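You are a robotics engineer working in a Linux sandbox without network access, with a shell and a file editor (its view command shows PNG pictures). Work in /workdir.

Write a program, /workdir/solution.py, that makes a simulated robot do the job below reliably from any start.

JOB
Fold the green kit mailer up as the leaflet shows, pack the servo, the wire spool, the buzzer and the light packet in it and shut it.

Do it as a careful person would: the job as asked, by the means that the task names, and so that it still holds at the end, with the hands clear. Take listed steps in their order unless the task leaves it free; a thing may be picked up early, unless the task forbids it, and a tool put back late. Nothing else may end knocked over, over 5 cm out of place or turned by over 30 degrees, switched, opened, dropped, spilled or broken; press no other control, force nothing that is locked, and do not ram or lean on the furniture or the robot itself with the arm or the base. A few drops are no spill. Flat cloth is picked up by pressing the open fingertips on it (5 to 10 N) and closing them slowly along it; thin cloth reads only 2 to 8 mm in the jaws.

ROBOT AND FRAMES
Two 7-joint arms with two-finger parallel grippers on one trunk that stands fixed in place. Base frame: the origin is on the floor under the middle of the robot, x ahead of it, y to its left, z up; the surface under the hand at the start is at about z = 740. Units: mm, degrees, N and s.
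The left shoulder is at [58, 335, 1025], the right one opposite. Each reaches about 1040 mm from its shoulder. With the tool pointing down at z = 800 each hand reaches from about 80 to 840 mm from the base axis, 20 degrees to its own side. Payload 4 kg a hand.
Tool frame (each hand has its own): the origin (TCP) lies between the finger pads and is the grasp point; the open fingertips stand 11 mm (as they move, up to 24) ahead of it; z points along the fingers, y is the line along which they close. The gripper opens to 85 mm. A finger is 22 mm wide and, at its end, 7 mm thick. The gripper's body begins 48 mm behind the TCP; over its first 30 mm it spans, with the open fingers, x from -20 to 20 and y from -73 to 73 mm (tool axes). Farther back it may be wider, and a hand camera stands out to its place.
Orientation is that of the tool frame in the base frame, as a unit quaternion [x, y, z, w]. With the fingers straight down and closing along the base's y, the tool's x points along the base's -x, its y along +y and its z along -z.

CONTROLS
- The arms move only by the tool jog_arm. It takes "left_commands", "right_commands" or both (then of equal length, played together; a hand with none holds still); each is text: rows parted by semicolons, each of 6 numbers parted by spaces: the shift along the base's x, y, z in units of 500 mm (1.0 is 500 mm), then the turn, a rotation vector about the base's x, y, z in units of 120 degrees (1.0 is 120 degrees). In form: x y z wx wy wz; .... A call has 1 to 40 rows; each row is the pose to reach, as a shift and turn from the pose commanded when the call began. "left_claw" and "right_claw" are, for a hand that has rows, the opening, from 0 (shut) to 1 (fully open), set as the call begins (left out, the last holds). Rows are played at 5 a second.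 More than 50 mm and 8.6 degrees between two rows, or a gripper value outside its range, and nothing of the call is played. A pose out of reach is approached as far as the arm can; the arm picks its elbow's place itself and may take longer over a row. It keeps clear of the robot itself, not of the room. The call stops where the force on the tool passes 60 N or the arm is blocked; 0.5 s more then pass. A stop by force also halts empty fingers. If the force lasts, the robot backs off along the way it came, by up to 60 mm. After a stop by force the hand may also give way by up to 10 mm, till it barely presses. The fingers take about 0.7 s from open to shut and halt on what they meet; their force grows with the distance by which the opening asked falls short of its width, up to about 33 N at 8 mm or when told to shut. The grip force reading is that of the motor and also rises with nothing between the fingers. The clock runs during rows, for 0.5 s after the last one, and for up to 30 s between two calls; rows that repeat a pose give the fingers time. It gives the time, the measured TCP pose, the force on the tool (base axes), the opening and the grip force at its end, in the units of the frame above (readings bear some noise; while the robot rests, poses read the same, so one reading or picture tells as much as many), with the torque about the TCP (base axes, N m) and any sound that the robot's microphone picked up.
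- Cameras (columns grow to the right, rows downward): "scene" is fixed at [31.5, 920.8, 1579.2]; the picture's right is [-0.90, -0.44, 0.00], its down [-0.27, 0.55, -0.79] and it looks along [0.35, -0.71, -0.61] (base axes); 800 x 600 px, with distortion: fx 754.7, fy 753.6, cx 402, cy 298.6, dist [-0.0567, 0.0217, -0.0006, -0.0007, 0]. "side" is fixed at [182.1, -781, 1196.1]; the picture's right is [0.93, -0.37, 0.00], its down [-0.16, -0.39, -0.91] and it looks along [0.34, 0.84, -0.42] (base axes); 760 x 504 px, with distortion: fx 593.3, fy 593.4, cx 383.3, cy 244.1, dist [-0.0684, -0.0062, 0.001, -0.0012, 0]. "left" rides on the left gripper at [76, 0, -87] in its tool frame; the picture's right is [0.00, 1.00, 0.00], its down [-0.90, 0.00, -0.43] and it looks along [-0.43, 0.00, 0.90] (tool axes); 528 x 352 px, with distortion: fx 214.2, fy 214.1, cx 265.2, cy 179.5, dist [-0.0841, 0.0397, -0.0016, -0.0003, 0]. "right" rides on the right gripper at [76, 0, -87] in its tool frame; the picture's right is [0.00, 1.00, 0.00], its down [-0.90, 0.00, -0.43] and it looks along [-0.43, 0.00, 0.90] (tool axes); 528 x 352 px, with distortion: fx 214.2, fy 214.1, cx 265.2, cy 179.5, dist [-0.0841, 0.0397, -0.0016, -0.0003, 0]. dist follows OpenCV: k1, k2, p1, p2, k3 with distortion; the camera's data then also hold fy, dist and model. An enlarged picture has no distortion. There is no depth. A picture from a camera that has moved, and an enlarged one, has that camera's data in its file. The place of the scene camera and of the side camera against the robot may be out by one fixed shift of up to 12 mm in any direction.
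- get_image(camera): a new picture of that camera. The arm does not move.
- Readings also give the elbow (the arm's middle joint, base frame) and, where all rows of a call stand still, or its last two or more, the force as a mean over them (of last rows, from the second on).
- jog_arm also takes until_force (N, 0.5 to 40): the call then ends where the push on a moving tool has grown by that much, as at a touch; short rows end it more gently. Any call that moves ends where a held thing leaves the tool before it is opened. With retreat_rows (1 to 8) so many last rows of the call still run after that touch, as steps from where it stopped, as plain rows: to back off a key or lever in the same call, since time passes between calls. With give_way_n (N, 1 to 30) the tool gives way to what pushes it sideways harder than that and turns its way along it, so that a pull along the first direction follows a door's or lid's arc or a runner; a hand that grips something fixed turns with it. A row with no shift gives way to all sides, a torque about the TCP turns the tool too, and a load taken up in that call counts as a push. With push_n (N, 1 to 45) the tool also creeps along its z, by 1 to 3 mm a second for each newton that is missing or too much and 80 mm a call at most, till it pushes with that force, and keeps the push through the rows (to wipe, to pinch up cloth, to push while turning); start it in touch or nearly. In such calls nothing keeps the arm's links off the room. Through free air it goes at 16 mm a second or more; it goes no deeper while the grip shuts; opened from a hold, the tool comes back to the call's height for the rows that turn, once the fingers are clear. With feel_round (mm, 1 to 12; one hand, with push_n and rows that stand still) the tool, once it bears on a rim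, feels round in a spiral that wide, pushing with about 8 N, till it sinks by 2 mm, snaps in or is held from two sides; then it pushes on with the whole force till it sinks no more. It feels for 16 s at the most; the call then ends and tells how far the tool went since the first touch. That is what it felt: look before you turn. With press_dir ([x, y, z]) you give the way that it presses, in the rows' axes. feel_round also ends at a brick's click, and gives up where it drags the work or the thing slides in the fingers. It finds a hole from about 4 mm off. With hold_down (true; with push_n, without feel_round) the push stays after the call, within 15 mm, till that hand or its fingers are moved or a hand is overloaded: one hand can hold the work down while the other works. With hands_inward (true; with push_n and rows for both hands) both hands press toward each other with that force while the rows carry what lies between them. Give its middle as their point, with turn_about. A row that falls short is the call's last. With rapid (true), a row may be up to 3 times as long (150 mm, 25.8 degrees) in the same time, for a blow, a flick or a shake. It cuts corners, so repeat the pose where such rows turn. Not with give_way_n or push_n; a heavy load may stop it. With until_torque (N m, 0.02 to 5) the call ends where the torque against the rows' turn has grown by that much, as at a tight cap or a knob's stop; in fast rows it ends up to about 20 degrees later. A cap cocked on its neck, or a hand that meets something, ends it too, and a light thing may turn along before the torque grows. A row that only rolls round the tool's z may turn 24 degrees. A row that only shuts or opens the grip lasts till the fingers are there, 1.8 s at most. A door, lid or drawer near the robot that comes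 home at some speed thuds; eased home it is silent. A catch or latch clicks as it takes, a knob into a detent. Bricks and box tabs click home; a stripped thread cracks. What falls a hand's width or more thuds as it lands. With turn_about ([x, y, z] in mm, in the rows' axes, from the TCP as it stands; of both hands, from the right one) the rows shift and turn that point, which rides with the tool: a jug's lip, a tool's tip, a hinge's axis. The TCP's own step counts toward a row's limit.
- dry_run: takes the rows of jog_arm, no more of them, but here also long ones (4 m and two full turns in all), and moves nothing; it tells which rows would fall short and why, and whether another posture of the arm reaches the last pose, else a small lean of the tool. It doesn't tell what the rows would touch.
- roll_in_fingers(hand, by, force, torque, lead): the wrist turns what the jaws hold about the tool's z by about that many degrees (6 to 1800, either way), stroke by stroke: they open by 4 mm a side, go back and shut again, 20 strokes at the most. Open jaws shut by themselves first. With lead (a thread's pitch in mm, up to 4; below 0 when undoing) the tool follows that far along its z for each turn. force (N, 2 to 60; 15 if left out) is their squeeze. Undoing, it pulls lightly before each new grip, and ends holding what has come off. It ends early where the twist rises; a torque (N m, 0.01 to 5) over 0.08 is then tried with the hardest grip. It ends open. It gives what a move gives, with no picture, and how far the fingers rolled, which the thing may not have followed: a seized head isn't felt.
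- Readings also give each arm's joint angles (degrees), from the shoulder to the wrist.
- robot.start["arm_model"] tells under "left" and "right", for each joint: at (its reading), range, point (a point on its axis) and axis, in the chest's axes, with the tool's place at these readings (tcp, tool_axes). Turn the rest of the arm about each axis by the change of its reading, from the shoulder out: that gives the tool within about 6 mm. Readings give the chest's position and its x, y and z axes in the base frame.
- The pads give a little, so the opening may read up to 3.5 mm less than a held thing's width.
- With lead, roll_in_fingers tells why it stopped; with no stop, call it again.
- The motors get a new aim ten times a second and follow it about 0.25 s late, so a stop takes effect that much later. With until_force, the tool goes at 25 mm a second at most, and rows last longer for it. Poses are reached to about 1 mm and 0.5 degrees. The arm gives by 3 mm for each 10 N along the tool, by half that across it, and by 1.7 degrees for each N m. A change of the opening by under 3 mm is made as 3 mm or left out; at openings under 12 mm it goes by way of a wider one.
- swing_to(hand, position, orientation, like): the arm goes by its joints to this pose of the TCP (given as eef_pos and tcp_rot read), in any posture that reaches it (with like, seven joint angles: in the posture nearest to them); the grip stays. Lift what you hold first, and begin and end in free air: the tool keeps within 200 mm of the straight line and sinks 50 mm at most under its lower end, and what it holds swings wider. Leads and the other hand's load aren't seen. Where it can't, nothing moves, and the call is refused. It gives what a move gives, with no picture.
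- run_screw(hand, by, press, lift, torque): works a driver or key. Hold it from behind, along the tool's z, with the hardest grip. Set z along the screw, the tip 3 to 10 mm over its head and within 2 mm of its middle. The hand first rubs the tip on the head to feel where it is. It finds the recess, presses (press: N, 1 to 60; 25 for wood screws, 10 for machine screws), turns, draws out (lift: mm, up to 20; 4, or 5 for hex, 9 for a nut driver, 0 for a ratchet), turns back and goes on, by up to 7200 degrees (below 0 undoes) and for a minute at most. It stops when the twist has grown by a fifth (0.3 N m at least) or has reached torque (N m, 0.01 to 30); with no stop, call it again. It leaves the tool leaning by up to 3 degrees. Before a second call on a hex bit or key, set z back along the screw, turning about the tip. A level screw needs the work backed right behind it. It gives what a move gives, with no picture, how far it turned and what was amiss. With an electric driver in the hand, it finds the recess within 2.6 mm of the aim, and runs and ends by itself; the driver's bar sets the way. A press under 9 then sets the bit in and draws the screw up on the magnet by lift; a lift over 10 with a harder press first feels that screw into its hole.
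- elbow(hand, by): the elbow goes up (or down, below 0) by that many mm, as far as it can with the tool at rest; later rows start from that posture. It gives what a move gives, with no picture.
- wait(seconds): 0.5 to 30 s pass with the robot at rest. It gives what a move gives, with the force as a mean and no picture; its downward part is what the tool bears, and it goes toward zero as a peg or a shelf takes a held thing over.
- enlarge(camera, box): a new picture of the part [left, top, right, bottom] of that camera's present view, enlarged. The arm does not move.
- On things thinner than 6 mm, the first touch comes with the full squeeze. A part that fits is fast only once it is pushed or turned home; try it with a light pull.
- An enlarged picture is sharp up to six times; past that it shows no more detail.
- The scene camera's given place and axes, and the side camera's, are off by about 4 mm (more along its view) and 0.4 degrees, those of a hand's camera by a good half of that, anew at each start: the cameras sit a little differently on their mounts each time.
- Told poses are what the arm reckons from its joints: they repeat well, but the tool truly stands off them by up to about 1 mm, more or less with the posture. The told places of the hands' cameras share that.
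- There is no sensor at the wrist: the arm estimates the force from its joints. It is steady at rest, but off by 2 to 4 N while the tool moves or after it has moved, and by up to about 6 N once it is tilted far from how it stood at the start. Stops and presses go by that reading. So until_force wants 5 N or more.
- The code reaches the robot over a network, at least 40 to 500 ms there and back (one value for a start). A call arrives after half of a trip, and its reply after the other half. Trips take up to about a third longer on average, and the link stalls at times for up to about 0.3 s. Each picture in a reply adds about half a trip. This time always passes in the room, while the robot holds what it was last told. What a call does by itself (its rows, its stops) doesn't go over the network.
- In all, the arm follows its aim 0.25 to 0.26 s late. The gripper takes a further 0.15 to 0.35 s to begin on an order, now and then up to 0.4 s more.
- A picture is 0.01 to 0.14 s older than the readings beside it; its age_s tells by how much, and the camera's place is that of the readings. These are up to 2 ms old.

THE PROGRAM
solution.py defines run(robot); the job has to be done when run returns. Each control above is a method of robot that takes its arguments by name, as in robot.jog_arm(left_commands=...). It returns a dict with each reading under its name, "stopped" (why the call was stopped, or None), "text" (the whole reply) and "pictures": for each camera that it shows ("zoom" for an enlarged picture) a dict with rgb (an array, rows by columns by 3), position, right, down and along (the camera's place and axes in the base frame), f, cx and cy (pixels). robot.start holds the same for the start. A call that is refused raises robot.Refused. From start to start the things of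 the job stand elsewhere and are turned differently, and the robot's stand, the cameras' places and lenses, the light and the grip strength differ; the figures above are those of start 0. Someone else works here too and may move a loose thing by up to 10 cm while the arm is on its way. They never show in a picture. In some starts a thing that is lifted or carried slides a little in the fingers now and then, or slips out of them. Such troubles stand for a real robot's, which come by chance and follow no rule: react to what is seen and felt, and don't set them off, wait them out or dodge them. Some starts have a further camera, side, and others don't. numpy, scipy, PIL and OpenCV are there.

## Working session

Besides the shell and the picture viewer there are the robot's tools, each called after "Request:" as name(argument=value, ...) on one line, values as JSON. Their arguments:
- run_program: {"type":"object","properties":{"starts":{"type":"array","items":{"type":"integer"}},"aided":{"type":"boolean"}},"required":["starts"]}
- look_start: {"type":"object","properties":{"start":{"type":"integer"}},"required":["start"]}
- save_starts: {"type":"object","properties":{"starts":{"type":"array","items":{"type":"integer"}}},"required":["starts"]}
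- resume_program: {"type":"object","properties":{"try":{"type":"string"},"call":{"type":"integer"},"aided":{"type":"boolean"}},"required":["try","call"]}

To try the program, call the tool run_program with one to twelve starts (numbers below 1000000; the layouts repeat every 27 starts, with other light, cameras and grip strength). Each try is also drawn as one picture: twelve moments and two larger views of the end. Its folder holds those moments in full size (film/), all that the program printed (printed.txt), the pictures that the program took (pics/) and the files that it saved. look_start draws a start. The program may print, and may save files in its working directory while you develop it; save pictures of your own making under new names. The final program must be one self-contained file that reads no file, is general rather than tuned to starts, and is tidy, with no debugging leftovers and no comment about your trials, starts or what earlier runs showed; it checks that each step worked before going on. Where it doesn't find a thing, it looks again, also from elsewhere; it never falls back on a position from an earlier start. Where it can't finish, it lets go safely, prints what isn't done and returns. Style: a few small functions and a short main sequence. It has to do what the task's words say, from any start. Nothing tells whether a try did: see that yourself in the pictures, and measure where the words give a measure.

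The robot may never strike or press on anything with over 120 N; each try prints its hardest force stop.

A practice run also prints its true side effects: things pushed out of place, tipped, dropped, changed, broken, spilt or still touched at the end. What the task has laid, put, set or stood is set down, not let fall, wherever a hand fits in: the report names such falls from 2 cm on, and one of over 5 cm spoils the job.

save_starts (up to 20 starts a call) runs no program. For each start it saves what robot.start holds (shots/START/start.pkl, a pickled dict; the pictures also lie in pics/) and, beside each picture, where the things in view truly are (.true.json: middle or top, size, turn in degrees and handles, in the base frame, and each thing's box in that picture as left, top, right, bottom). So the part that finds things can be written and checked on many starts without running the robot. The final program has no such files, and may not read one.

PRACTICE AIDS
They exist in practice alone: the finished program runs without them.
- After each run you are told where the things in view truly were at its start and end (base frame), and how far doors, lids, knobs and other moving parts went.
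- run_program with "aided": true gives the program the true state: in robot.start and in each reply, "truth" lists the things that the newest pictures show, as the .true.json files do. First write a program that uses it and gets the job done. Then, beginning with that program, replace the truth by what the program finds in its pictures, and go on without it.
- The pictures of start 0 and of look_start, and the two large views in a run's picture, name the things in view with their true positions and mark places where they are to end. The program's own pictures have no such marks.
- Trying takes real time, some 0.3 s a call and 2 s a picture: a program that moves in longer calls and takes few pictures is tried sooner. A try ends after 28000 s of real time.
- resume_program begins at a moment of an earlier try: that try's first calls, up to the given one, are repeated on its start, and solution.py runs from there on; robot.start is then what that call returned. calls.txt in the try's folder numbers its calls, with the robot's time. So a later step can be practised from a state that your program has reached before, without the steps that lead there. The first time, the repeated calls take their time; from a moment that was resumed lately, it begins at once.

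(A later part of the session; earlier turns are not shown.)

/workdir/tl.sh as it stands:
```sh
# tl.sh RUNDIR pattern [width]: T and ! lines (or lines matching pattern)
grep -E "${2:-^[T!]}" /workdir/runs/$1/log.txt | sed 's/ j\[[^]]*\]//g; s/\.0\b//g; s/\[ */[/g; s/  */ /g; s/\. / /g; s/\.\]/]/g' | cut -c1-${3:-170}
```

Request:
run_program(starts=[0,1,3,5,6,8,11,12,13,14], aided=true)

```text
start 0: the program ran to its end; ended at 332 s after 137 calls; force stops 0; side effects: none; picture: runs/068_start0/film.png
truly, at the start (base frame, mm): green kit mailer middle [407.0, 42.0, 741.0], turned -91.0 degrees; servo middle [498.0, 348.0, 749.0], turned 148.0 degrees; green kit mailer inside top [411.0, 42.0, 743.0], turned -91.0 degrees; wire spool middle [597.0, 232.0, 750.0], turned 51.0 degrees; buzzer middle [467.0, -369.0, 748.0], turned 72.0 degrees; light packet middle [706.0, -250.0, 749.0], turned -162.0 degrees; green kit mailer right back ear middle [492.0, -79.0, 741.0], turned to 0.0 degrees (shut 90.0, open 0.0); green kit mailer left back ear middle [496.0, 161.0, 741.0], turned to 0.0 degrees (shut 90.0, open 0.0); green kit mailer left inner wall middle [411.0, 242.0, 741.0], turned to 0.0 degrees (shut 90.0, open 0.0); green kit mailer right inner wall middle [404.0, -157.0, 741.0], turned to 0.0 degrees (shut 90.0, open 0.0); green kit mailer left lid wing middle [584.0, 150.0, 741.0], turned to 0.0 degrees (shut 90.0, open 0.0); green kit mailer right wall top middle [404.0, -122.0, 741.0], turned to 0.0 degrees (shut 90.0, open 0.0); green kit mailer right lid wing middle [580.0, -71.0, 741.0], turned to 0.0 degrees (shut 90.0, open 0.0); green kit mailer left wall top middle [410.0, 207.0, 741.0], turned to 0.0 degrees (shut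 90.0, open 0.0); green kit mailer right outer wall middle [405.0, -88.0, 741.0], turned to -0.0 degrees (shut 90.0, open 0.0); green kit mailer left outer wall middle [410.0, 172.0, 741.0], turned to -0.0 degrees (shut 90.0, open 0.0)
truly, at the end (base frame, mm): green kit mailer middle [450.0, 1.0, 741.0], turned -90.0 degrees; servo middle [498.0, 348.0, 749.0], turned 148.0 degrees; green kit mailer inside top [454.0, 1.0, 743.0], turned -90.0 degrees; wire spool middle [620.0, 355.0, 750.0], turned 51.0 degrees; buzzer middle [467.0, -369.0, 748.0], turned 72.0 degrees; light packet middle [706.0, -250.0, 749.0], turned -162.0 degrees; green kit mailer left lid wing middle [500.0, 111.0, 860.0], turned to 0.2 degrees (shut 90.0, open 0.0); green kit mailer right lid wing middle [501.0, -109.0, 860.0], turned to 0.2 degrees (shut 90.0, open 0.0); green kit mailer left inner wall middle [450.0, 200.0, 742.0], turned to 0.2 degrees (shut 90.0, open 0.0); green kit mailer right inner wall middle [451.0, -198.0, 741.0], turned to 0.2 degrees (shut 90.0, open 0.0); green kit mailer left wall top middle [450.0, 166.0, 742.0], turned to -0.2 degrees (shut 90.0, open 0.0); green kit mailer right wall top middle [451.0, -164.0, 742.0], turned to -0.2 degrees (shut 90.0, open 0.0); green kit mailer left front ear middle [376.0, 118.0, 769.0], turned to -26.5 degrees (shut 90.0, open 0.0); green kit mailer right front ear middle [377.0, -117.0, 769.0], turned to -26.5 degrees (shut 90.0, open 0.0); green kit mailer left outer wall middle [450.0, 131.0, 742.0], turned to 0.0 degrees (shut 90.0, open 0.0); green kit mailer right outer wall middle [451.0, -129.0, 742.0], turned to 0.0 degrees (shut 90.0, open 0.0)
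truly, parts that move: green kit mailer right back ear turns from 90 (shut) to 0 (open) degrees: 0 at the start, -70.8 to 0.1 on the way, -36.6 at the end; green kit mailer left back ear turns from 90 (shut) to 0 (open) degrees: 0 at the start, -70.8 to 0.1 on the way, -36.6 at the end; green kit mailer left inner wall turns from 90 (shut) to 0 (open) degrees: 0 at the start, 0 to 0.6 on the way, 0.2 at the end; green kit mailer right inner wall turns from 90 (shut) to 0 (open) degrees: 0 at the start, 0 to 0.3 on the way, 0.2 at the end; green kit mailer left lid wing turns from 90 (shut) to 0 (open) degrees: 0 at the start, 0 to 0.3 on the way, 0.2 at the end; green kit mailer right wall top turns from 90 (shut) to 0 (open) degrees: 0 at the start, -0.2 to 0.6 on the way, -0.2 at the end; green kit mailer right lid wing turns from 90 (shut) to 0 (open) degrees: 0 at the start, -0.1 to 8 on the way, 0.2 at the end; green kit mailer left wall top turns from 90 (shut) to 0 (open) degrees: 0 at the start, -0.6 to 0.7 on the way, -0.2 at the end
Trouble: forced at 70
Trouble: the mailer has moved
The mailer is folded, packed and shut.

start 1: the program ran to its end; ended at 360 s after 160 calls; force stops 0; side effects: none; picture: runs/068_start1/film.png
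truly, at the start (base frame, mm): green kit mailer middle [321.0, -24.0, 741.0], turned -64.0 degrees; servo middle [312.0, 317.0, 749.0], turned 172.0 degrees; green kit mailer inside top [325.0, -22.0, 743.0], turned -64.0 degrees; wire spool middle [492.0, 276.0, 750.0], turned -35.0 degrees; buzzer middle [459.0, -379.0, 748.0], turned -138.0 degrees; light packet middle [334.0, -411.0, 749.0], turned 178.0 degrees; green kit mailer tuck flap middle [553.0, 87.0, 741.0], turned to -0.0 degrees (shut 90.0, open 0.0); green kit mailer lid middle [479.0, 51.0, 741.0], turned to -0.0 degrees (shut 90.0, open 0.0); green kit mailer left lid wing middle [431.0, 151.0, 741.0], turned to 0.0 degrees (shut 90.0, open 0.0); green kit mailer right inner wall middle [407.0, -204.0, 741.0], turned to 0.0 degrees (shut 90.0, open 0.0); green kit mailer right wall top middle [393.0, -173.0, 741.0], turned to 0.0 degrees (shut 90.0, open 0.0); green kit mailer right lid wing middle [527.0, -48.0, 741.0], turned to 0.0 degrees (shut 90.0, open 0.0); green kit mailer back wall middle [401.0, 14.0, 741.0], turned to -0.0 degrees (shut 90.0, open 0.0); green kit mailer left back ear middle [348.0, 121.0, 741.0], turned to 0.0 degrees (shut 90.0, open 0.0); green kit mailer right outer wall middle [377.0, -141.0, 741.0], turned to -0.0 degrees (shut 90.0, open 0.0); leaflet middle [751.0, -74.0, 873.0], turned -96.0 degrees
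truly, at the end (base frame, mm): green kit mailer middle [448.0, 1.0, 741.0], turned -91.0 degrees; servo middle [560.0, 355.0, 749.0], turned -180.0 degrees; green kit mailer inside top [452.0, 1.0, 743.0], turned -91.0 degrees; wire spool middle [470.0, 395.0, 750.0], turned -35.0 degrees; buzzer middle [459.0, -379.0, 748.0], turned -138.0 degrees; light packet middle [561.0, -395.0, 749.0], turned -90.0 degrees; green kit mailer right lid wing middle [502.0, -111.0, 860.0], turned to 0.0 degrees (shut 90.0, open 0.0); green kit mailer left lid wing middle [507.0, 110.0, 860.0], turned to 0.0 degrees (shut 90.0, open 0.0); green kit mailer left inner wall middle [453.0, 200.0, 742.0], turned to 0.2 degrees (shut 90.0, open 0.0); green kit mailer right inner wall middle [443.0, -198.0, 742.0], turned to 0.2 degrees (shut 90.0, open 0.0); green kit mailer left wall top middle [452.0, 165.0, 742.0], turned to -0.2 degrees (shut 90.0, open 0.0); green kit mailer right wall top middle [444.0, -164.0, 742.0], turned to -0.3 degrees (shut 90.0, open 0.0); green kit mailer left front ear middle [376.0, 119.0, 769.0], turned to -30.1 degrees (shut 90.0, open 0.0); green kit mailer left outer wall middle [451.0, 131.0, 742.0], turned to 0.0 degrees (shut 90.0, open 0.0); green kit mailer right back ear middle [516.0, -117.0, 772.0], turned to -34.0 degrees (shut 90.0, open 0.0); green kit mailer right outer wall middle [445.0, -129.0, 742.0], turned to 0.0 degrees (shut 90.0, open 0.0)
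truly, parts that move: green kit mailer tuck flap turns from 90 (shut) to 0 (open) degrees: -0 at the start, -0 to -0 on the way, 0 at the end; green kit mailer lid turns from 90 (shut) to 0 (open) degrees: -0 at the start, -13.1 to 33.8 on the way, 0.2 at the end; green kit mailer left lid wing turns from 90 (shut) to 0 (open) degrees: 0 at the start, 0 to 0 on the way, 0 at the end; green kit mailer right inner wall turns from 90 (shut) to 0 (open) degrees: 0 at the start, 0 to 0.4 on the way, 0.2 at the end; green kit mailer right wall top turns from 90 (shut) to 0 (open) degrees: 0 at the start, -0.4 to 0.7 on the way, -0.3 at the end; green kit mailer right lid wing turns from 90 (shut) to 0 (open) degrees: 0 at the start, -0.9 to 9.9 on the way, 0 at the end; green kit mailer back wall turns from 90 (shut) to 0 (open) degrees: -0 at the start, -0 to 160 on the way, 94.3 at the end; green kit mailer left back ear turns from 90 (shut) to 0 (open) degrees: 0 at the start, -70.2 to 0.1 on the way, -34 at the end
Trouble: forced at pried
Trouble: forced at 133
The mailer is folded, packed and shut.

start 3: the program ran to its end; ended at 384 s after 162 calls; force stops 0; side effects: none; picture: runs/068_start3/film.png
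truly, at the start (base frame, mm): green kit mailer middle [353.0, -69.0, 741.0], turned -78.0 degrees; servo middle [443.0, 199.0, 749.0], turned 46.0 degrees; green kit mailer inside top [357.0, -68.0, 743.0], turned -78.0 degrees; wire spool middle [573.0, 167.0, 750.0], turned -162.0 degrees; buzzer middle [468.0, -345.0, 748.0], turned -88.0 degrees; light packet middle [287.0, -415.0, 749.0], turned 111.0 degrees; green kit mailer left back ear middle [412.0, 67.0, 741.0], turned to 0.0 degrees (shut 90.0, open 0.0); green kit mailer left lid wing middle [500.0, 76.0, 741.0], turned to 0.0 degrees (shut 90.0, open 0.0); green kit mailer right inner wall middle [395.0, -263.0, 741.0], turned to 0.0 degrees (shut 90.0, open 0.0); green kit mailer right wall top middle [388.0, -230.0, 741.0], turned to 0.0 degrees (shut 90.0, open 0.0); green kit mailer left wall top middle [318.0, 92.0, 741.0], turned to 0.0 degrees (shut 90.0, open 0.0); green kit mailer left outer wall middle [325.0, 58.0, 741.0], turned to -0.0 degrees (shut 90.0, open 0.0); green kit mailer left inner wall middle [310.0, 126.0, 741.0], turned to 0.0 degrees (shut 90.0, open 0.0); green kit mailer right back ear middle [463.0, -167.0, 741.0], turned to 0.0 degrees (shut 90.0, open 0.0); green kit mailer back wall middle [439.0, -50.0, 741.0], turned to -0.0 degrees (shut 90.0, open 0.0); green kit mailer lid middle [523.0, -32.0, 741.0], turned to -0.0 degrees (shut 90.0, open 0.0)
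truly, at the end (base frame, mm): green kit mailer middle [452.0, 0.0, 741.0], turned -91.0 degrees; servo middle [559.0, 435.0, 749.0], turned -91.0 degrees; green kit mailer inside top [456.0, 0.0, 743.0], turned -91.0 degrees; wire spool middle [650.0, 355.0, 750.0], turned -162.0 degrees; buzzer middle [468.0, -345.0, 748.0], turned -88.0 degrees; light packet middle [499.0, -435.0, 749.0], turned 90.0 degrees; green kit mailer right lid wing middle [505.0, -111.0, 860.0], turned to 0.2 degrees (shut 90.0, open 0.0); green kit mailer left lid wing middle [507.0, 110.0, 860.0], turned to 0.2 degrees (shut 90.0, open 0.0); green kit mailer right inner wall middle [450.0, -199.0, 741.0], turned to 0.2 degrees (shut 90.0, open 0.0); green kit mailer left inner wall middle [454.0, 199.0, 741.0], turned to 0.1 degrees (shut 90.0, open 0.0); green kit mailer right wall top middle [451.0, -165.0, 742.0], turned to -0.2 degrees (shut 90.0, open 0.0); green kit mailer left wall top middle [454.0, 165.0, 742.0], turned to -0.2 degrees (shut 90.0, open 0.0); green kit mailer left front ear middle [379.0, 118.0, 769.0], turned to -28.0 degrees (shut 90.0, open 0.0); green kit mailer right front ear middle [377.0, -116.0, 769.0], turned to -28.0 degrees (shut 90.0, open 0.0); green kit mailer right outer wall middle [451.0, -130.0, 742.0], turned to 0.0 degrees (shut 90.0, open 0.0); green kit mailer left outer wall middle [454.0, 130.0, 742.0], turned to 0.0 degrees (shut 90.0, open 0.0)
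truly, parts that move: green kit mailer left back ear turns from 90 (shut) to 0 (open) degrees: 0 at the start, -70.8 to 0.1 on the way, -36.4 at the end; green kit mailer left lid wing turns from 90 (shut) to 0 (open) degrees: 0 at the start, 0 to 0.4 on the way, 0.2 at the end; green kit mailer right inner wall turns from 90 (shut) to 0 (open) degrees: 0 at the start, 0 to 0.5 on the way, 0.2 at the end; green kit mailer right wall top turns from 90 (shut) to 0 (open) degrees: 0 at the start, -0.4 to 0.8 on the way, -0.2 at the end; green kit mailer left wall top turns from 90 (shut) to 0 (open) degrees: 0 at the start, -0.6 to 0.7 on the way, -0.2 at the end; green kit mailer left outer wall turns from 90 (shut) to 0 (open) degrees: -0 at the start, -0.1 to 0.2 on the way, 0 at the end; green kit mailer left inner wall turns from 90 (shut) to 0 (open) degrees: 0 at the start, 0 to 0.6 on the way, 0.1 at the end; green kit mailer right back ear turns from 90 (shut) to 0 (open) degrees: 0 at the start, -70.8 to 0.1 on the way, -36.4 at the end
Trouble: forced at 70
The mailer is folded, packed and shut.

start 5: the program ran to its end; ended at 358 s after 161 calls; force stops 0; side effects: none; picture: runs/068_start5/film.png
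truly, at the start (base frame, mm): green kit mailer middle [406.0, 92.0, 741.0], turned -73.0 degrees; servo middle [579.0, 380.0, 749.0], turned -178.0 degrees; green kit mailer inside top [409.0, 93.0, 743.0], turned -73.0 degrees; wire spool middle [644.0, 305.0, 750.0], turned 148.0 degrees; buzzer middle [618.0, -76.0, 748.0], turned 148.0 degrees; light packet middle [495.0, -228.0, 749.0], turned -58.0 degrees; green kit mailer right inner wall middle [464.0, -98.0, 741.0], turned to 0.0 degrees (shut 90.0, open 0.0); green kit mailer right wall top middle [454.0, -66.0, 741.0], turned to 0.0 degrees (shut 90.0, open 0.0); green kit mailer right outer wall middle [443.0, -32.0, 741.0], turned to -0.0 degrees (shut 90.0, open 0.0); green kit mailer right back ear middle [523.0, 3.0, 741.0], turned to 0.0 degrees (shut 90.0, open 0.0); green kit mailer right front ear middle [358.0, -48.0, 741.0], turned to -0.0 degrees (shut 90.0, open 0.0); green kit mailer right lid wing middle [605.0, 38.0, 741.0], turned to 0.0 degrees (shut 90.0, open 0.0); green kit mailer left lid wing middle [541.0, 249.0, 741.0], turned to 0.0 degrees (shut 90.0, open 0.0); green kit mailer left back ear middle [453.0, 232.0, 741.0], turned to 0.0 degrees (shut 90.0, open 0.0); green kit mailer left inner wall middle [348.0, 283.0, 741.0], turned to 0.0 degrees (shut 90.0, open 0.0); green kit mailer left wall top middle [357.0, 250.0, 741.0], turned to 0.0 degrees (shut 90.0, open 0.0)
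truly, at the end (base frame, mm): green kit mailer middle [448.0, -1.0, 741.0], turned -90.0 degrees; servo middle [579.0, 380.0, 749.0], turned -178.0 degrees; green kit mailer inside top [452.0, -1.0, 743.0], turned -90.0 degrees; wire spool middle [644.0, 305.0, 750.0], turned 148.0 degrees; buzzer middle [619.0, -355.0, 748.0], turned 148.0 degrees; light packet middle [498.0, -355.0, 749.0], turned 89.0 degrees; green kit mailer left lid wing middle [499.0, 110.0, 860.0], turned to 0.1 degrees (shut 90.0, open 0.0); green kit mailer right lid wing middle [500.0, -111.0, 860.0], turned to 0.1 degrees (shut 90.0, open 0.0); green kit mailer left inner wall middle [447.0, 199.0, 741.0], turned to 0.2 degrees (shut 90.0, open 0.0); green kit mailer right inner wall middle [448.0, -200.0, 741.0], turned to 0.2 degrees (shut 90.0, open 0.0); green kit mailer left wall top middle [447.0, 164.0, 742.0], turned to -0.2 degrees (shut 90.0, open 0.0); green kit mailer right wall top middle [448.0, -165.0, 742.0], turned to -0.2 degrees (shut 90.0, open 0.0); green kit mailer right front ear middle [374.0, -118.0, 769.0], turned to -29.1 degrees (shut 90.0, open 0.0); green kit mailer left front ear middle [373.0, 116.0, 769.0], turned to -29.1 degrees (shut 90.0, open 0.0); green kit mailer left outer wall middle [447.0, 129.0, 742.0], turned to 0.0 degrees (shut 90.0, open 0.0); green kit mailer right outer wall middle [448.0, -131.0, 742.0], turned to 0.0 degrees (shut 90.0, open 0.0)
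truly, parts that move: green kit mailer right inner wall turns from 90 (shut) to 0 (open) degrees: 0 at the start, 0 to 0.3 on the way, 0.2 at the end; green kit mailer right wall top turns from 90 (shut) to 0 (open) degrees: 0 at the start, -0.3 to 0.8 on the way, -0.2 at the end; green kit mailer right outer wall turns from 90 (shut) to 0 (open) degrees: -0 at the start, -0.1 to 0.5 on the way, 0 at the end; green kit mailer right back ear turns from 90 (shut) to 0 (open) degrees: 0 at the start, -71.3 to 0 on the way, -35 at the end; green kit mailer right front ear turns from 90 (shut) to 0 (open) degrees: -0 at the start, -55.8 to -0 on the way, -29.1 at the end; green kit mailer right lid wing turns from 90 (shut) to 0 (open) degrees: 0 at the start, 0 to 8.8 on the way, 0.1 at the end; green kit mailer left lid wing turns from 90 (shut) to 0 (open) degrees: 0 at the start, 0 to 0.2 on the way, 0.1 at the end; green kit mailer left back ear turns from 90 (shut) to 0 (open) degrees: 0 at the start, -71.3 to 0.2 on the way, -35 at the end
Trouble: forced at overbent
The mailer is folded, packed and shut.

start 6: the program ran to its end; ended at 362 s after 146 calls; force stops 0; side effects: none; picture: runs/068_start6/film.png
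truly, at the start (base frame, mm): green kit mailer middle [449.0, 9.0, 741.0], turned -116.0 degrees; servo middle [594.0, 271.0, 749.0], turned -177.0 degrees; green kit mailer inside top [453.0, 8.0, 743.0], turned -116.0 degrees; wire spool middle [617.0, 391.0, 750.0], turned 46.0 degrees; buzzer middle [610.0, -266.0, 748.0], turned 90.0 degrees; light packet middle [374.0, -277.0, 749.0], turned -44.0 degrees; green kit mailer left inner wall middle [536.0, 188.0, 741.0], turned to 0.0 degrees (shut 90.0, open 0.0); green kit mailer right lid wing middle [558.0, -166.0, 741.0], turned to 0.0 degrees (shut 90.0, open 0.0); green kit mailer right back ear middle [475.0, -136.0, 741.0], turned to 0.0 degrees (shut 90.0, open 0.0); green kit mailer left wall top middle [522.0, 158.0, 741.0], turned to 0.0 degrees (shut 90.0, open 0.0); green kit mailer left outer wall middle [506.0, 126.0, 741.0], turned to -0.0 degrees (shut 90.0, open 0.0); green kit mailer left front ear middle [424.0, 155.0, 741.0], turned to -0.0 degrees (shut 90.0, open 0.0); green kit mailer right inner wall middle [362.0, -170.0, 741.0], turned to 0.0 degrees (shut 90.0, open 0.0); green kit mailer right wall top middle [377.0, -139.0, 741.0], turned to 0.0 degrees (shut 90.0, open 0.0); green kit mailer lid middle [606.0, -67.0, 741.0], turned to -0.0 degrees (shut 90.0, open 0.0); green kit mailer right outer wall middle [393.0, -108.0, 741.0], turned to -0.0 degrees (shut 90.0, open 0.0)
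truly, at the end (base frame, mm): green kit mailer middle [448.0, 0.0, 742.0], turned -91.0 degrees; servo middle [502.0, 354.0, 749.0], turned 90.0 degrees; green kit mailer inside top [452.0, 0.0, 743.0], turned -91.0 degrees; wire spool middle [617.0, 391.0, 750.0], turned 46.0 degrees; buzzer middle [610.0, -266.0, 748.0], turned 90.0 degrees; light packet middle [499.0, -355.0, 749.0], turned 90.0 degrees; green kit mailer right lid wing middle [497.0, -111.0, 860.0], turned to 0.0 degrees (shut 90.0, open 0.0); green kit mailer left lid wing middle [500.0, 109.0, 860.0], turned to -0.0 degrees (shut 90.0, open 0.0); green kit mailer left inner wall middle [450.0, 199.0, 742.0], turned to 0.2 degrees (shut 90.0, open 0.0); green kit mailer right inner wall middle [445.0, -200.0, 741.0], turned to 0.2 degrees (shut 90.0, open 0.0); green kit mailer left wall top middle [450.0, 164.0, 742.0], turned to -0.2 degrees (shut 90.0, open 0.0); green kit mailer right wall top middle [445.0, -165.0, 742.0], turned to -0.2 degrees (shut 90.0, open 0.0); green kit mailer left front ear middle [375.0, 118.0, 769.0], turned to -26.7 degrees (shut 90.0, open 0.0); green kit mailer right front ear middle [372.0, -117.0, 769.0], turned to -26.8 degrees (shut 90.0, open 0.0); green kit mailer right back ear middle [516.0, -117.0, 772.0], turned to -35.5 degrees (shut 90.0, open 0.0); green kit mailer left outer wall middle [449.0, 130.0, 742.0], turned to 0.0 degrees (shut 90.0, open 0.0)
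truly, parts that move: green kit mailer left inner wall turns from 90 (shut) to 0 (open) degrees: 0 at the start, 0 to 0.6 on the way, 0.2 at the end; green kit mailer right lid wing turns from 90 (shut) to 0 (open) degrees: 0 at the start, 0 to 8.5 on the way, 0 at the end; green kit mailer right back ear turns from 90 (shut) to 0 (open) degrees: 0 at the start, -70 to 0.1 on the way, -35.5 at the end; green kit mailer left wall top turns from 90 (shut) to 0 (open) degrees: 0 at the start, -0.6 to 0.8 on the way, -0.2 at the end; green kit mailer left outer wall turns from 90 (shut) to 0 (open) degrees: -0 at the start, -0.1 to 0.1 on the way, 0 at the end; green kit mailer left front ear turns from 90 (shut) to 0 (open) degrees: -0 at the start, -52.1 to 0.1 on the way, -26.7 at the end; green kit mailer right inner wall turns from 90 (shut) to 0 (open) degrees: 0 at the start, 0 to 0.4 on the way, 0.2 at the end; green kit mailer right wall top turns from 90 (shut) to 0 (open) degrees: 0 at the start, -0.4 to 0.7 on the way, -0.2 at the end
Trouble: forced at 133
The mailer is folded, packed and shut.

start 8: the program ran to its end; ended at 361 s after 159 calls; force stops 0; side effects: none; picture: runs/068_start8/film.png
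truly, at the start (base frame, mm): green kit mailer middle [405.0, -1.0, 741.0], turned -67.0 degrees; servo middle [439.0, 254.0, 749.0], turned -139.0 degrees; green kit mailer inside top [409.0, 1.0, 743.0], turned -67.0 degrees; wire spool middle [591.0, 285.0, 750.0], turned -120.0 degrees; buzzer middle [670.0, -338.0, 748.0], turned -159.0 degrees; light packet middle [618.0, -181.0, 749.0], turned -6.0 degrees; green kit mailer left lid wing middle [523.0, 169.0, 741.0], turned to 0.0 degrees (shut 90.0, open 0.0); green kit mailer left back ear middle [438.0, 144.0, 741.0], turned to 0.0 degrees (shut 90.0, open 0.0); green kit mailer lid middle [566.0, 68.0, 741.0], turned to -0.0 degrees (shut 90.0, open 0.0); green kit mailer left wall top middle [340.0, 151.0, 741.0], turned to 0.0 degrees (shut 90.0, open 0.0); green kit mailer left outer wall middle [354.0, 119.0, 741.0], turned to -0.0 degrees (shut 90.0, open 0.0); green kit mailer back wall middle [486.0, 34.0, 741.0], turned to -0.0 degrees (shut 90.0, open 0.0); green kit mailer left inner wall middle [327.0, 182.0, 741.0], turned to 0.0 degrees (shut 90.0, open 0.0); green kit mailer tuck flap middle [642.0, 100.0, 741.0], turned to -0.0 degrees (shut 90.0, open 0.0); green kit mailer right inner wall middle [483.0, -184.0, 741.0], turned to 0.0 degrees (shut 90.0, open 0.0); green kit mailer right wall top middle [470.0, -152.0, 741.0], turned to 0.0 degrees (shut 90.0, open 0.0)
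truly, at the end (base frame, mm): green kit mailer middle [332.0, 3.0, 742.0], turned -99.0 degrees; servo middle [500.0, 355.0, 749.0], turned 89.0 degrees; green kit mailer inside top [336.0, 2.0, 743.0], turned -99.0 degrees; wire spool middle [590.0, 395.0, 750.0], turned -120.0 degrees; buzzer middle [670.0, -338.0, 748.0], turned -159.0 degrees; light packet middle [530.0, -355.0, 749.0], turned 90.0 degrees; green kit mailer left inner wall middle [365.0, 199.0, 742.0], turned to 0.1 degrees (shut 90.0, open 0.0); green kit mailer right lid wing middle [458.0, -130.0, 819.0], turned to 1.3 degrees (shut 90.0, open 0.0); green kit mailer left wall top middle [359.0, 165.0, 742.0], turned to -0.1 degrees (shut 90.0, open 0.0); green kit mailer right inner wall middle [300.0, -194.0, 742.0], turned to -0.1 degrees (shut 90.0, open 0.0); green kit mailer left front ear middle [284.0, 129.0, 772.0], turned to -26.6 degrees (shut 90.0, open 0.0); green kit mailer right back ear middle [392.0, -129.0, 760.0], turned to 0.0 degrees (shut 90.0, open 0.0); green kit mailer right wall top middle [305.0, -160.0, 742.0], turned to 0.4 degrees (shut 90.0, open 0.0); green kit mailer left outer wall middle [353.0, 131.0, 742.0], turned to 0.0 degrees (shut 90.0, open 0.0); green kit mailer left back ear middle [431.0, 108.0, 760.0], turned to 0.1 degrees (shut 90.0, open 0.0); green kit mailer right outer wall middle [311.0, -126.0, 742.0], turned to 0.0 degrees (shut 90.0, open 0.0)
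truly, parts that move: green kit mailer left lid wing turns from 90 (shut) to 0 (open) degrees: 0 at the start, 0 to 0 on the way, 0 at the end; green kit mailer left back ear turns from 90 (shut) to 0 (open) degrees: 0 at the start, 0 to 0.1 on the way, 0.1 at the end; green kit mailer lid turns from 90 (shut) to 0 (open) degrees: -0 at the start, -0 to 21.5 on the way, 7.6 at the end; green kit mailer left wall top turns from 90 (shut) to 0 (open) degrees: 0 at the start, -0.1 to 0.8 on the way, -0.1 at the end; green kit mailer left outer wall turns from 90 (shut) to 0 (open) degrees: -0 at the start, -0.5 to -0 on the way, 0 at the end; green kit mailer back wall turns from 90 (shut) to 0 (open) degrees: -0 at the start, -0 to 67 on the way, 37.7 at the end; green kit mailer left inner wall turns from 90 (shut) to 0 (open) degrees: 0 at the start, 0 to 0.4 on the way, 0.1 at the end; green kit mailer tuck flap turns from 90 (shut) to 0 (open) degrees: -0 at the start, -0.3 to -0 on the way, -0.3 at the end
Trouble: forced at switched
Trouble: the mailer is not seen
Trouble: the mailer is not seen
Trouble: the mailer is not seen
Trouble: the mailer is not seen
Trouble: the mailer is not seen
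Not done: raise the back wall; centre the mailer

start 11: the program ran to its end; ended at 331 s after 138 calls; force stops 0; side effects: none; picture: runs/068_start11/film.png
truly, at the start (base frame, mm): green kit mailer middle [489.0, 33.0, 741.0], turned -101.0 degrees; servo middle [632.0, 261.0, 749.0], turned -104.0 degrees; green kit mailer inside top [493.0, 33.0, 743.0], turned -101.0 degrees; wire spool middle [445.0, 339.0, 750.0], turned -16.0 degrees; buzzer middle [656.0, -347.0, 748.0], turned -4.0 degrees; light packet middle [583.0, -242.0, 749.0], turned -9.0 degrees; green kit mailer left inner wall middle [526.0, 229.0, 741.0], turned to 0.0 degrees (shut 90.0, open 0.0); green kit mailer left wall top middle [520.0, 195.0, 741.0], turned to 0.0 degrees (shut 90.0, open 0.0); green kit mailer left outer wall middle [513.0, 161.0, 741.0], turned to -0.0 degrees (shut 90.0, open 0.0); green kit mailer left back ear middle [597.0, 135.0, 741.0], turned to 0.0 degrees (shut 90.0, open 0.0); green kit mailer right back ear middle [553.0, -100.0, 741.0], turned to 0.0 degrees (shut 90.0, open 0.0); green kit mailer left front ear middle [426.0, 167.0, 741.0], turned to -0.0 degrees (shut 90.0, open 0.0); green kit mailer right wall top middle [459.0, -129.0, 741.0], turned to 0.0 degrees (shut 90.0, open 0.0); green kit mailer right inner wall middle [453.0, -162.0, 741.0], turned to 0.0 degrees (shut 90.0, open 0.0); green kit mailer right outer wall middle [466.0, -94.0, 741.0], turned to -0.0 degrees (shut 90.0, open 0.0); green kit mailer right lid wing middle [641.0, -107.0, 741.0], turned to 0.0 degrees (shut 90.0, open 0.0)
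truly, at the end (base frame, mm): green kit mailer middle [442.0, 4.0, 742.0], turned -91.0 degrees; servo middle [632.0, 261.0, 749.0], turned -104.0 degrees; green kit mailer inside top [446.0, 4.0, 743.0], turned -91.0 degrees; wire spool middle [445.0, 339.0, 750.0], turned -16.0 degrees; buzzer middle [656.0, -347.0, 748.0], turned -4.0 degrees; light packet middle [558.0, -396.0, 749.0], turned 90.0 degrees; green kit mailer left lid wing middle [493.0, 113.0, 860.0], turned to 0.2 degrees (shut 90.0, open 0.0); green kit mailer right lid wing middle [488.0, -107.0, 860.0], turned to 0.2 degrees (shut 90.0, open 0.0); green kit mailer left inner wall middle [446.0, 203.0, 742.0], turned to 0.5 degrees (shut 90.0, open 0.0); green kit mailer right inner wall middle [437.0, -195.0, 742.0], turned to -0.0 degrees (shut 90.0, open 0.0); green kit mailer left wall top middle [446.0, 169.0, 742.0], turned to -0.5 degrees (shut 90.0, open 0.0); green kit mailer right wall top middle [438.0, -161.0, 742.0], turned to 0.4 degrees (shut 90.0, open 0.0); green kit mailer left front ear middle [371.0, 123.0, 769.0], turned to -27.1 degrees (shut 90.0, open 0.0); green kit mailer left back ear middle [512.0, 119.0, 772.0], turned to -32.2 degrees (shut 90.0, open 0.0); green kit mailer left outer wall middle [445.0, 134.0, 742.0], turned to 0.0 degrees (shut 90.0, open 0.0); green kit mailer right front ear middle [365.0, -111.0, 769.0], turned to -27.0 degrees (shut 90.0, open 0.0)
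truly, parts that move: green kit mailer left inner wall turns from 90 (shut) to 0 (open) degrees: 0 at the start, 0 to 0.5 on the way, 0.5 at the end; green kit mailer left wall top turns from 90 (shut) to 0 (open) degrees: 0 at the start, -0.5 to 0.6 on the way, -0.5 at the end; green kit mailer left outer wall turns from 90 (shut) to 0 (open) degrees: -0 at the start, -0.1 to 0.2 on the way, 0 at the end; green kit mailer left back ear turns from 90 (shut) to 0 (open) degrees: 0 at the start, -68.5 to 0.1 on the way, -32.2 at the end; green kit mailer right back ear turns from 90 (shut) to 0 (open) degrees: 0 at the start, -68.5 to 0.3 on the way, -32.2 at the end; green kit mailer left front ear turns from 90 (shut) to 0 (open) degrees: -0 at the start, -51.7 to 0.1 on the way, -27.1 at the end; green kit mailer right wall top turns from 90 (shut) to 0 (open) degrees: 0 at the start, 0 to 0.6 on the way, 0.4 at the end; green kit mailer right inner wall turns from 90 (shut) to 0 (open) degrees: 0 at the start, 0 to 0 on the way, -0 at the end
Trouble: forced at overbent
Trouble: forced at 70
Trouble: the mailer has moved
The mailer is folded, packed and shut.

start 12: the program ran to its end; ended at 307 s after 138 calls; force stops 0; side effects: none; picture: runs/068_start12/film.png
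truly, at the start (base frame, mm): green kit mailer middle [398.0, 58.0, 741.0], turned -103.0 degrees; servo middle [615.0, 233.0, 749.0], turned 99.0 degrees; green kit mailer inside top [402.0, 57.0, 743.0], turned -103.0 degrees; wire spool middle [707.0, 226.0, 750.0], turned -161.0 degrees; buzzer middle [545.0, -271.0, 748.0], turned -15.0 degrees; light packet middle [433.0, -435.0, 749.0], turned 167.0 degrees; green kit mailer right inner wall middle [355.0, -136.0, 741.0], turned to 0.0 degrees (shut 90.0, open 0.0); green kit mailer right back ear middle [456.0, -78.0, 741.0], turned to 0.0 degrees (shut 90.0, open 0.0); green kit mailer right lid wing middle [545.0, -87.0, 741.0], turned to 0.0 degrees (shut 90.0, open 0.0); green kit mailer left outer wall middle [426.0, 185.0, 741.0], turned to -0.0 degrees (shut 90.0, open 0.0); green kit mailer left wall top middle [434.0, 219.0, 741.0], turned to 0.0 degrees (shut 90.0, open 0.0); green kit mailer right wall top middle [362.0, -103.0, 741.0], turned to 0.0 degrees (shut 90.0, open 0.0); green kit mailer left inner wall middle [441.0, 253.0, 741.0], turned to 0.0 degrees (shut 90.0, open 0.0); green kit mailer left back ear middle [508.0, 157.0, 741.0], turned to 0.0 degrees (shut 90.0, open 0.0); green kit mailer left front ear middle [339.0, 194.0, 741.0], turned to -0.0 degrees (shut 90.0, open 0.0); green kit mailer right outer wall middle [370.0, -69.0, 741.0], turned to -0.0 degrees (shut 90.0, open 0.0)
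truly, at the end (base frame, mm): green kit mailer middle [449.0, -1.0, 741.0], turned -90.0 degrees; servo middle [615.0, 233.0, 749.0], turned 99.0 degrees; green kit mailer inside top [453.0, -1.0, 743.0], turned -90.0 degrees; wire spool middle [687.0, 257.0, 750.0], turned -151.0 degrees; buzzer middle [621.0, -355.0, 748.0], turned -15.0 degrees; light packet middle [433.0, -435.0, 749.0], turned 167.0 degrees; green kit mailer right lid wing middle [504.0, -111.0, 860.0], turned to 0.1 degrees (shut 90.0, open 0.0); green kit mailer left lid wing middle [503.0, 109.0, 860.0], turned to 0.1 degrees (shut 90.0, open 0.0); green kit mailer right inner wall middle [450.0, -200.0, 741.0], turned to 0.2 degrees (shut 90.0, open 0.0); green kit mailer left inner wall middle [448.0, 198.0, 742.0], turned to 0.2 degrees (shut 90.0, open 0.0); green kit mailer right wall top middle [450.0, -166.0, 742.0], turned to -0.2 degrees (shut 90.0, open 0.0); green kit mailer left wall top middle [448.0, 164.0, 742.0], turned to -0.2 degrees (shut 90.0, open 0.0); green kit mailer right front ear middle [375.0, -118.0, 769.0], turned to -29.2 degrees (shut 90.0, open 0.0); green kit mailer left front ear middle [374.0, 115.0, 769.0], turned to -29.2 degrees (shut 90.0, open 0.0); green kit mailer right back ear middle [518.0, -118.0, 772.0], turned to -29.2 degrees (shut 90.0, open 0.0); green kit mailer right outer wall middle [450.0, -131.0, 742.0], turned to 0.0 degrees (shut 90.0, open 0.0)
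truly, parts that move: green kit mailer right inner wall turns from 90 (shut) to 0 (open) degrees: 0 at the start, 0 to 0.3 on the way, 0.2 at the end; green kit mailer right back ear turns from 90 (shut) to 0 (open) degrees: 0 at the start, -61.6 to 0 on the way, -29.2 at the end; green kit mailer right lid wing turns from 90 (shut) to 0 (open) degrees: 0 at the start, -0.6 to 7.9 on the way, 0.1 at the end; green kit mailer left outer wall turns from 90 (shut) to 0 (open) degrees: -0 at the start, -0.1 to 0.1 on the way, 0 at the end; green kit mailer left wall top turns from 90 (shut) to 0 (open) degrees: 0 at the start, -0.6 to 0.7 on the way, -0.2 at the end; green kit mailer right wall top turns from 90 (shut) to 0 (open) degrees: 0 at the start, -0.2 to 0.7 on the way, -0.2 at the end; green kit mailer left inner wall turns from 90 (shut) to 0 (open) degrees: 0 at the start, 0 to 0.6 on the way, 0.2 at the end; green kit mailer left back ear turns from 90 (shut) to 0 (open) degrees: 0 at the start, -61.6 to 0.2 on the way, -29.2 at the end
Trouble: the wire spool slipped
Trouble: forced at overbent
The mailer is folded, packed and shut.

start 13: the program ran to its end; ended at 335 s after 136 calls; force stops 0; side effects: none; picture: runs/068_start13/film.png
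truly, at the start (base frame, mm): green kit mailer middle [397.0, 135.0, 741.0], turned -55.0 degrees; servo middle [500.0, 412.0, 749.0], turned -111.0 degrees; green kit mailer inside top [400.0, 137.0, 743.0], turned -55.0 degrees; wire spool middle [376.0, 378.0, 750.0], turned 20.0 degrees; buzzer middle [496.0, -224.0, 748.0], turned -34.0 degrees; light packet middle [552.0, -138.0, 749.0], turned -62.0 degrees; green kit mailer right inner wall middle [512.0, -28.0, 741.0], turned to 0.0 degrees (shut 90.0, open 0.0); green kit mailer right wall top middle [492.0, 0.0, 741.0], turned to 0.0 degrees (shut 90.0, open 0.0); green kit mailer right outer wall middle [472.0, 28.0, 741.0], turned to -0.0 degrees (shut 90.0, open 0.0); leaflet middle [750.0, 27.0, 873.0], turned -96.0 degrees; green kit mailer right front ear middle [395.0, -13.0, 741.0], turned to -0.0 degrees (shut 90.0, open 0.0); green kit mailer right back ear middle [537.0, 87.0, 741.0], turned to 0.0 degrees (shut 90.0, open 0.0); green kit mailer left lid wing middle [476.0, 326.0, 741.0], turned to 0.0 degrees (shut 90.0, open 0.0); green kit mailer tuck flap middle [607.0, 283.0, 741.0], turned to -0.0 degrees (shut 90.0, open 0.0); green kit mailer lid middle [539.0, 235.0, 741.0], turned to -0.0 degrees (shut 90.0, open 0.0); green kit mailer left back ear middle [398.0, 283.0, 741.0], turned to 0.0 degrees (shut 90.0, open 0.0)
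truly, at the end (base frame, mm): green kit mailer middle [446.0, -1.0, 741.0], turned -89.0 degrees; servo middle [500.0, 412.0, 749.0], turned -111.0 degrees; green kit mailer inside top [450.0, -1.0, 743.0], turned -89.0 degrees; wire spool middle [376.0, 378.0, 750.0], turned 20.0 degrees; buzzer middle [517.0, -302.0, 748.0], turned -29.0 degrees; light packet middle [649.0, -355.0, 749.0], turned -90.0 degrees; green kit mailer left lid wing middle [504.0, 110.0, 860.0], turned to 0.0 degrees (shut 90.0, open 0.0); green kit mailer right lid wing middle [506.0, -110.0, 860.0], turned to 0.0 degrees (shut 90.0, open 0.0); green kit mailer left inner wall middle [444.0, 198.0, 741.0], turned to 0.1 degrees (shut 90.0, open 0.0); green kit mailer right inner wall middle [449.0, -200.0, 742.0], turned to 0.1 degrees (shut 90.0, open 0.0); green kit mailer left wall top middle [444.0, 164.0, 742.0], turned to -0.1 degrees (shut 90.0, open 0.0); green kit mailer right wall top middle [448.0, -166.0, 742.0], turned to -0.1 degrees (shut 90.0, open 0.0); green kit mailer right front ear middle [374.0, -119.0, 769.0], turned to -27.7 degrees (shut 90.0, open 0.0); green kit mailer left back ear middle [514.0, 117.0, 771.0], turned to -26.9 degrees (shut 90.0, open 0.0); green kit mailer left front ear middle [371.0, 115.0, 769.0], turned to -27.8 degrees (shut 90.0, open 0.0); green kit mailer left outer wall middle [445.0, 129.0, 742.0], turned to 0.0 degrees (shut 90.0, open 0.0)
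truly, parts that move: green kit mailer right inner wall turns from 90 (shut) to 0 (open) degrees: 0 at the start, 0 to 0.3 on the way, 0.1 at the end; green kit mailer right wall top turns from 90 (shut) to 0 (open) degrees: 0 at the start, -0.3 to 0.8 on the way, -0.1 at the end; green kit mailer right outer wall turns from 90 (shut) to 0 (open) degrees: -0 at the start, -0.1 to 0.1 on the way, 0 at the end; green kit mailer right front ear turns from 90 (shut) to 0 (open) degrees: -0 at the start, -53.1 to -0 on the way, -27.7 at the end; green kit mailer right back ear turns from 90 (shut) to 0 (open) degrees: 0 at the start, -59.3 to 0 on the way, -26.9 at the end; green kit mailer left lid wing turns from 90 (shut) to 0 (open) degrees: 0 at the start, 0 to 0.1 on the way, 0 at the end; green kit mailer tuck flap turns from 90 (shut) to 0 (open) degrees: -0 at the start, -0 to -0 on the way, 0 at the end; green kit mailer lid turns from 90 (shut) to 0 (open) degrees: -0 at the start, -7 to 23.8 on the way, 1.6 at the end
Trouble: the buzzer slipped
Trouble: forced at switched
The mailer is folded, packed and shut.

start 14: the program ran to its end; ended at 321 s after 141 calls; force stops 0; side effects: none; picture: runs/068_start14/film.png
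truly, at the start (base frame, mm): green kit mailer middle [409.0, -39.0, 741.0], turned -70.0 degrees; servo middle [549.0, 329.0, 749.0], turned 139.0 degrees; green kit mailer inside top [412.0, -38.0, 743.0], turned -70.0 degrees; wire spool middle [484.0, 199.0, 750.0], turned 64.0 degrees; buzzer middle [595.0, -292.0, 748.0], turned -168.0 degrees; light packet middle [345.0, -289.0, 749.0], turned 68.0 degrees; green kit mailer left lid wing middle [534.0, 125.0, 741.0], turned to 0.0 degrees (shut 90.0, open 0.0); green kit mailer left back ear middle [448.0, 103.0, 741.0], turned to 0.0 degrees (shut 90.0, open 0.0); green kit mailer right inner wall middle [478.0, -226.0, 741.0], turned to 0.0 degrees (shut 90.0, open 0.0); green kit mailer right wall top middle [466.0, -194.0, 741.0], turned to 0.0 degrees (shut 90.0, open 0.0); green kit mailer right outer wall middle [454.0, -161.0, 741.0], turned to -0.0 degrees (shut 90.0, open 0.0); green kit mailer lid middle [572.0, 21.0, 741.0], turned to -0.0 degrees (shut 90.0, open 0.0); green kit mailer right back ear middle [532.0, -122.0, 741.0], turned to 0.0 degrees (shut 90.0, open 0.0); green kit mailer tuck flap middle [650.0, 50.0, 741.0], turned to -0.0 degrees (shut 90.0, open 0.0); green kit mailer back wall middle [491.0, -9.0, 741.0], turned to -0.0 degrees (shut 90.0, open 0.0); green kit mailer left wall top middle [352.0, 115.0, 741.0], turned to 0.0 degrees (shut 90.0, open 0.0)
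truly, at the end (base frame, mm): green kit mailer middle [446.0, 1.0, 741.0], turned -90.0 degrees; servo middle [549.0, 329.0, 749.0], turned 139.0 degrees; green kit mailer inside top [450.0, 1.0, 743.0], turned -90.0 degrees; wire spool middle [651.0, 355.0, 750.0], turned 64.0 degrees; buzzer middle [590.0, -395.0, 748.0], turned -168.0 degrees; light packet middle [500.0, -355.0, 749.0], turned 90.0 degrees; green kit mailer left lid wing middle [500.0, 112.0, 860.0], turned to 0.0 degrees (shut 90.0, open 0.0); green kit mailer right lid wing middle [500.0, -109.0, 860.0], turned to -0.0 degrees (shut 90.0, open 0.0); green kit mailer left inner wall middle [447.0, 201.0, 741.0], turned to 0.1 degrees (shut 90.0, open 0.0); green kit mailer right inner wall middle [446.0, -198.0, 742.0], turned to 0.2 degrees (shut 90.0, open 0.0); green kit mailer left wall top middle [447.0, 166.0, 742.0], turned to -0.1 degrees (shut 90.0, open 0.0); green kit mailer right wall top middle [446.0, -163.0, 742.0], turned to -0.2 degrees (shut 90.0, open 0.0); green kit mailer left front ear middle [373.0, 119.0, 769.0], turned to -27.4 degrees (shut 90.0, open 0.0); green kit mailer left back ear middle [516.0, 117.0, 772.0], turned to -33.2 degrees (shut 90.0, open 0.0); green kit mailer left outer wall middle [447.0, 131.0, 742.0], turned to 0.0 degrees (shut 90.0, open 0.0); green kit mailer right front ear middle [372.0, -116.0, 769.0], turned to -27.4 degrees (shut 90.0, open 0.0)
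truly, parts that move: green kit mailer left lid wing turns from 90 (shut) to 0 (open) degrees: 0 at the start, 0 to 0 on the way, 0 at the end; green kit mailer left back ear turns from 90 (shut) to 0 (open) degrees: 0 at the start, -67.8 to 0.1 on the way, -33.2 at the end; green kit mailer right inner wall turns from 90 (shut) to 0 (open) degrees: 0 at the start, 0 to 0.3 on the way, 0.2 at the end; green kit mailer right wall top turns from 90 (shut) to 0 (open) degrees: 0 at the start, -0.2 to 0.7 on the way, -0.2 at the end; green kit mailer right outer wall turns from 90 (shut) to 0 (open) degrees: -0 at the start, -0.1 to 0.2 on the way, 0 at the end; green kit mailer lid turns from 90 (shut) to 0 (open) degrees: -0 at the start, -11.3 to 19.1 on the way, 0.3 at the end; green kit mailer right back ear turns from 90 (shut) to 0 (open) degrees: 0 at the start, -67.8 to 0.1 on the way, -33.2 at the end; green kit mailer tuck flap turns from 90 (shut) to 0 (open) degrees: -0 at the start, -0 to -0 on the way, -0 at the end
Trouble: forced at pried
The mailer is folded, packed and shut.
```

```bash
cd /workdir && ./tl.sh 068_start8 '^[TV!]' 200 | tail -22; ls runs/068_start8 | grep -E "raise_back.*jpg"
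```

```text
T 225 pried : box 375 -2 yaw 2; RLW 7; FW 90; BW 31; L 22; RFE -27; LFE -27
T 231 70 : box 375 -2 yaw 2; RLW 6; FW 90; BW 65; RFE -27; L 19; LFE -27
T 248 switched : box 375 -2 yaw 2; L 8; LFE -27; BW 26
! 249 note l -0.1 201.7 -3 270 7 0 F[-1 1 3] e[0 0 0] g70 r 151 103.3 57.3 106 1 2 F[2 -2 1] e[0 0 0] g85 stopped in row 1 (left hand): the held thing left the tool; the commanded pose is now the meas
! 250 TROUBLE raise_back forced at switched
V 272 s030 q0.87 (374.7 -2.3 1.2) err(-0.3 -0.3 0.2) FW91 BW25 L9 LFE-26 RFE-27
V 278 s031 q0.82 (374.7 -2.4 1.2) err(-0.3 -0.4 0.2) FW91 BW26 L8 LFE-25 RFE-27
T 290 70 : box 375 -2 yaw 1; RLW 4; FW 90; BW 67; RFE -27; L 17; LFE -27
T 306 switched : box 375 -2 yaw 1; L 8; LFE -27; BW 26
T 310 133 : box 335 2 yaw -9; RLW 2; RFE -27; LFE -27
V 319 s032 q0.24 (363.6 -2.4 3.1) err(31.6 -5.4 12.1) FW-27[90] BW40 L-4 TF8 LFE-13[-27] LBE-11[0] RFE-25 RBE43[0]
! 319 TROUBLE raise_back the mailer is not seen
! 327 retreat l -0.4 217.4 90.1 270 8 -0 F[-1 1 0] e[-1.2 -0 -4.2] g85
! 336 park l -10.8 255.5 156.7 -0 35 -0 F[0 0 0] e[-0.8 0.5 -3.3] g85
V 336 s033 q0.27 (344.3 -0.6 -13.1) err(12.3 -3.6 -4.1) FW94 BW57 L-12 TF-24 LFE2[-27] LBE-7[0] RFE-30 RBE-5[0]
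! 336 TROUBLE raise_back the mailer is not seen
V 341 s034 q0.23 (348.9 -1.4 -14.8) err(16.9 -4.4 -5.8) FW89 BW58 L-8 TF-33 LFE-1[-27] LBE-3[0] RFE-28 RBE-2
! 341 TROUBLE raise_back the mailer is not seen
V 347 s035 q0.26 (368.3 0 1.3) err(36.3 -3 10.3) FW-23 BW43 L-12 TF14 LFE-6[-27] LBE-7[0] RFE-27 RBE45[0]
! 347 TROUBLE raise_back the mailer is not seen
V 352 s036 q0.26 (345.6 -1 -13.4) err(13.6 -4 -4.4) FW93 BW58 L-12 TF-29 LFE3[-27] LBE-7[0] RFE-30 RBE1
! 352 TROUBLE raise_back the mailer is not seen
s028_raise_back_r.jpg
s029_raise_back_r.jpg
s030_raise_back_r.jpg
s031_raise_back_r.jpg
s032_raise_back_r.jpg
s033_raise_back_r.jpg
s034_raise_back_r.jpg
s035_raise_back_r.jpg
s036_raise_back_r.jpg
```

```bash
cd /workdir && ./tl.sh 068_start8 '^[.TV!]' 150 | awk '$2>=278 && $2<=319'; echo; ./tl.sh 068_start13 '^[.TV!]' 150 | grep -B3 -A6 "switched :" | tail -12
```

```text
V 278 s031 q0.82 (374.7 -2.4 1.2) err(-0.3 -0.4 0.2) FW91 BW26 L8 LFE-25 RFE-27
T 290 70 : box 375 -2 yaw 1; RLW 4; FW 90; BW 67; RFE -27; L 17; LFE -27
T 306 switched : box 375 -2 yaw 1; L 8; LFE -27; BW 26
T 310 133 : box 335 2 yaw -9; RLW 2; RFE -27; LFE -27
V 319 s032 q0.24 (363.6 -2.4 3.1) err(31.6 -5.4 12.1) FW-27[90] BW40 L-4 TF8 LFE-13[-27] LBE-11[0] RFE-25 RBE43[0]
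! 319 TROUBLE raise_back the mailer is not seen

 227 retreat l 0.7 202.9 -0.4 270 7 0 F[0 1 0] e[-0.4 0.3 0.9] g85
--
 260 lift_lid l -18.8 203.9 100.7 -0 0 0 F[0 -1 0] e[1.2 0.9 0.7] g85
 268 travel l 1.1 212 67.8 270 8 0 F[-1 0 2] e[1.1 0 0.1] g60
 270 press l 0.4 202.7 -5 270 8 -0 F[-4 5 40] e[0.4 1.7 12.6] g71
T 270 switched : box 338 -18 yaw 2; L 10; LFE -28; BW 26
 274 lift_lid r -58.2 100.9 61.1 90 15 2 F[2 0 0] e[-0.6 -0.2 0.4] g85
T 274 133 : box 337 -18 yaw 1; RLW 8; RFE -28; LFE -28; L 16
 277 lift_lid r 149.4 230.6 199.8 97 9 2 F[-1 -2 1] e[-0.6 0.6 -0.2] g85
 282 park r -10.5 254.5 159.7 -0 35 0 F[2 -2 0] e[-0.5 -0.5 -0.3] g0
V 282 s026 q0.94 (337 -19 1) err(0 0 0) FW90 BW60 L10 TF7 LFE-28 LBE0 RFE-28 RBE-1
 289 raise_back r 164.1 240.2 129.4 180 0 24 F[1 1 -1] e[-0.9 0.2 -0.6] g0
```

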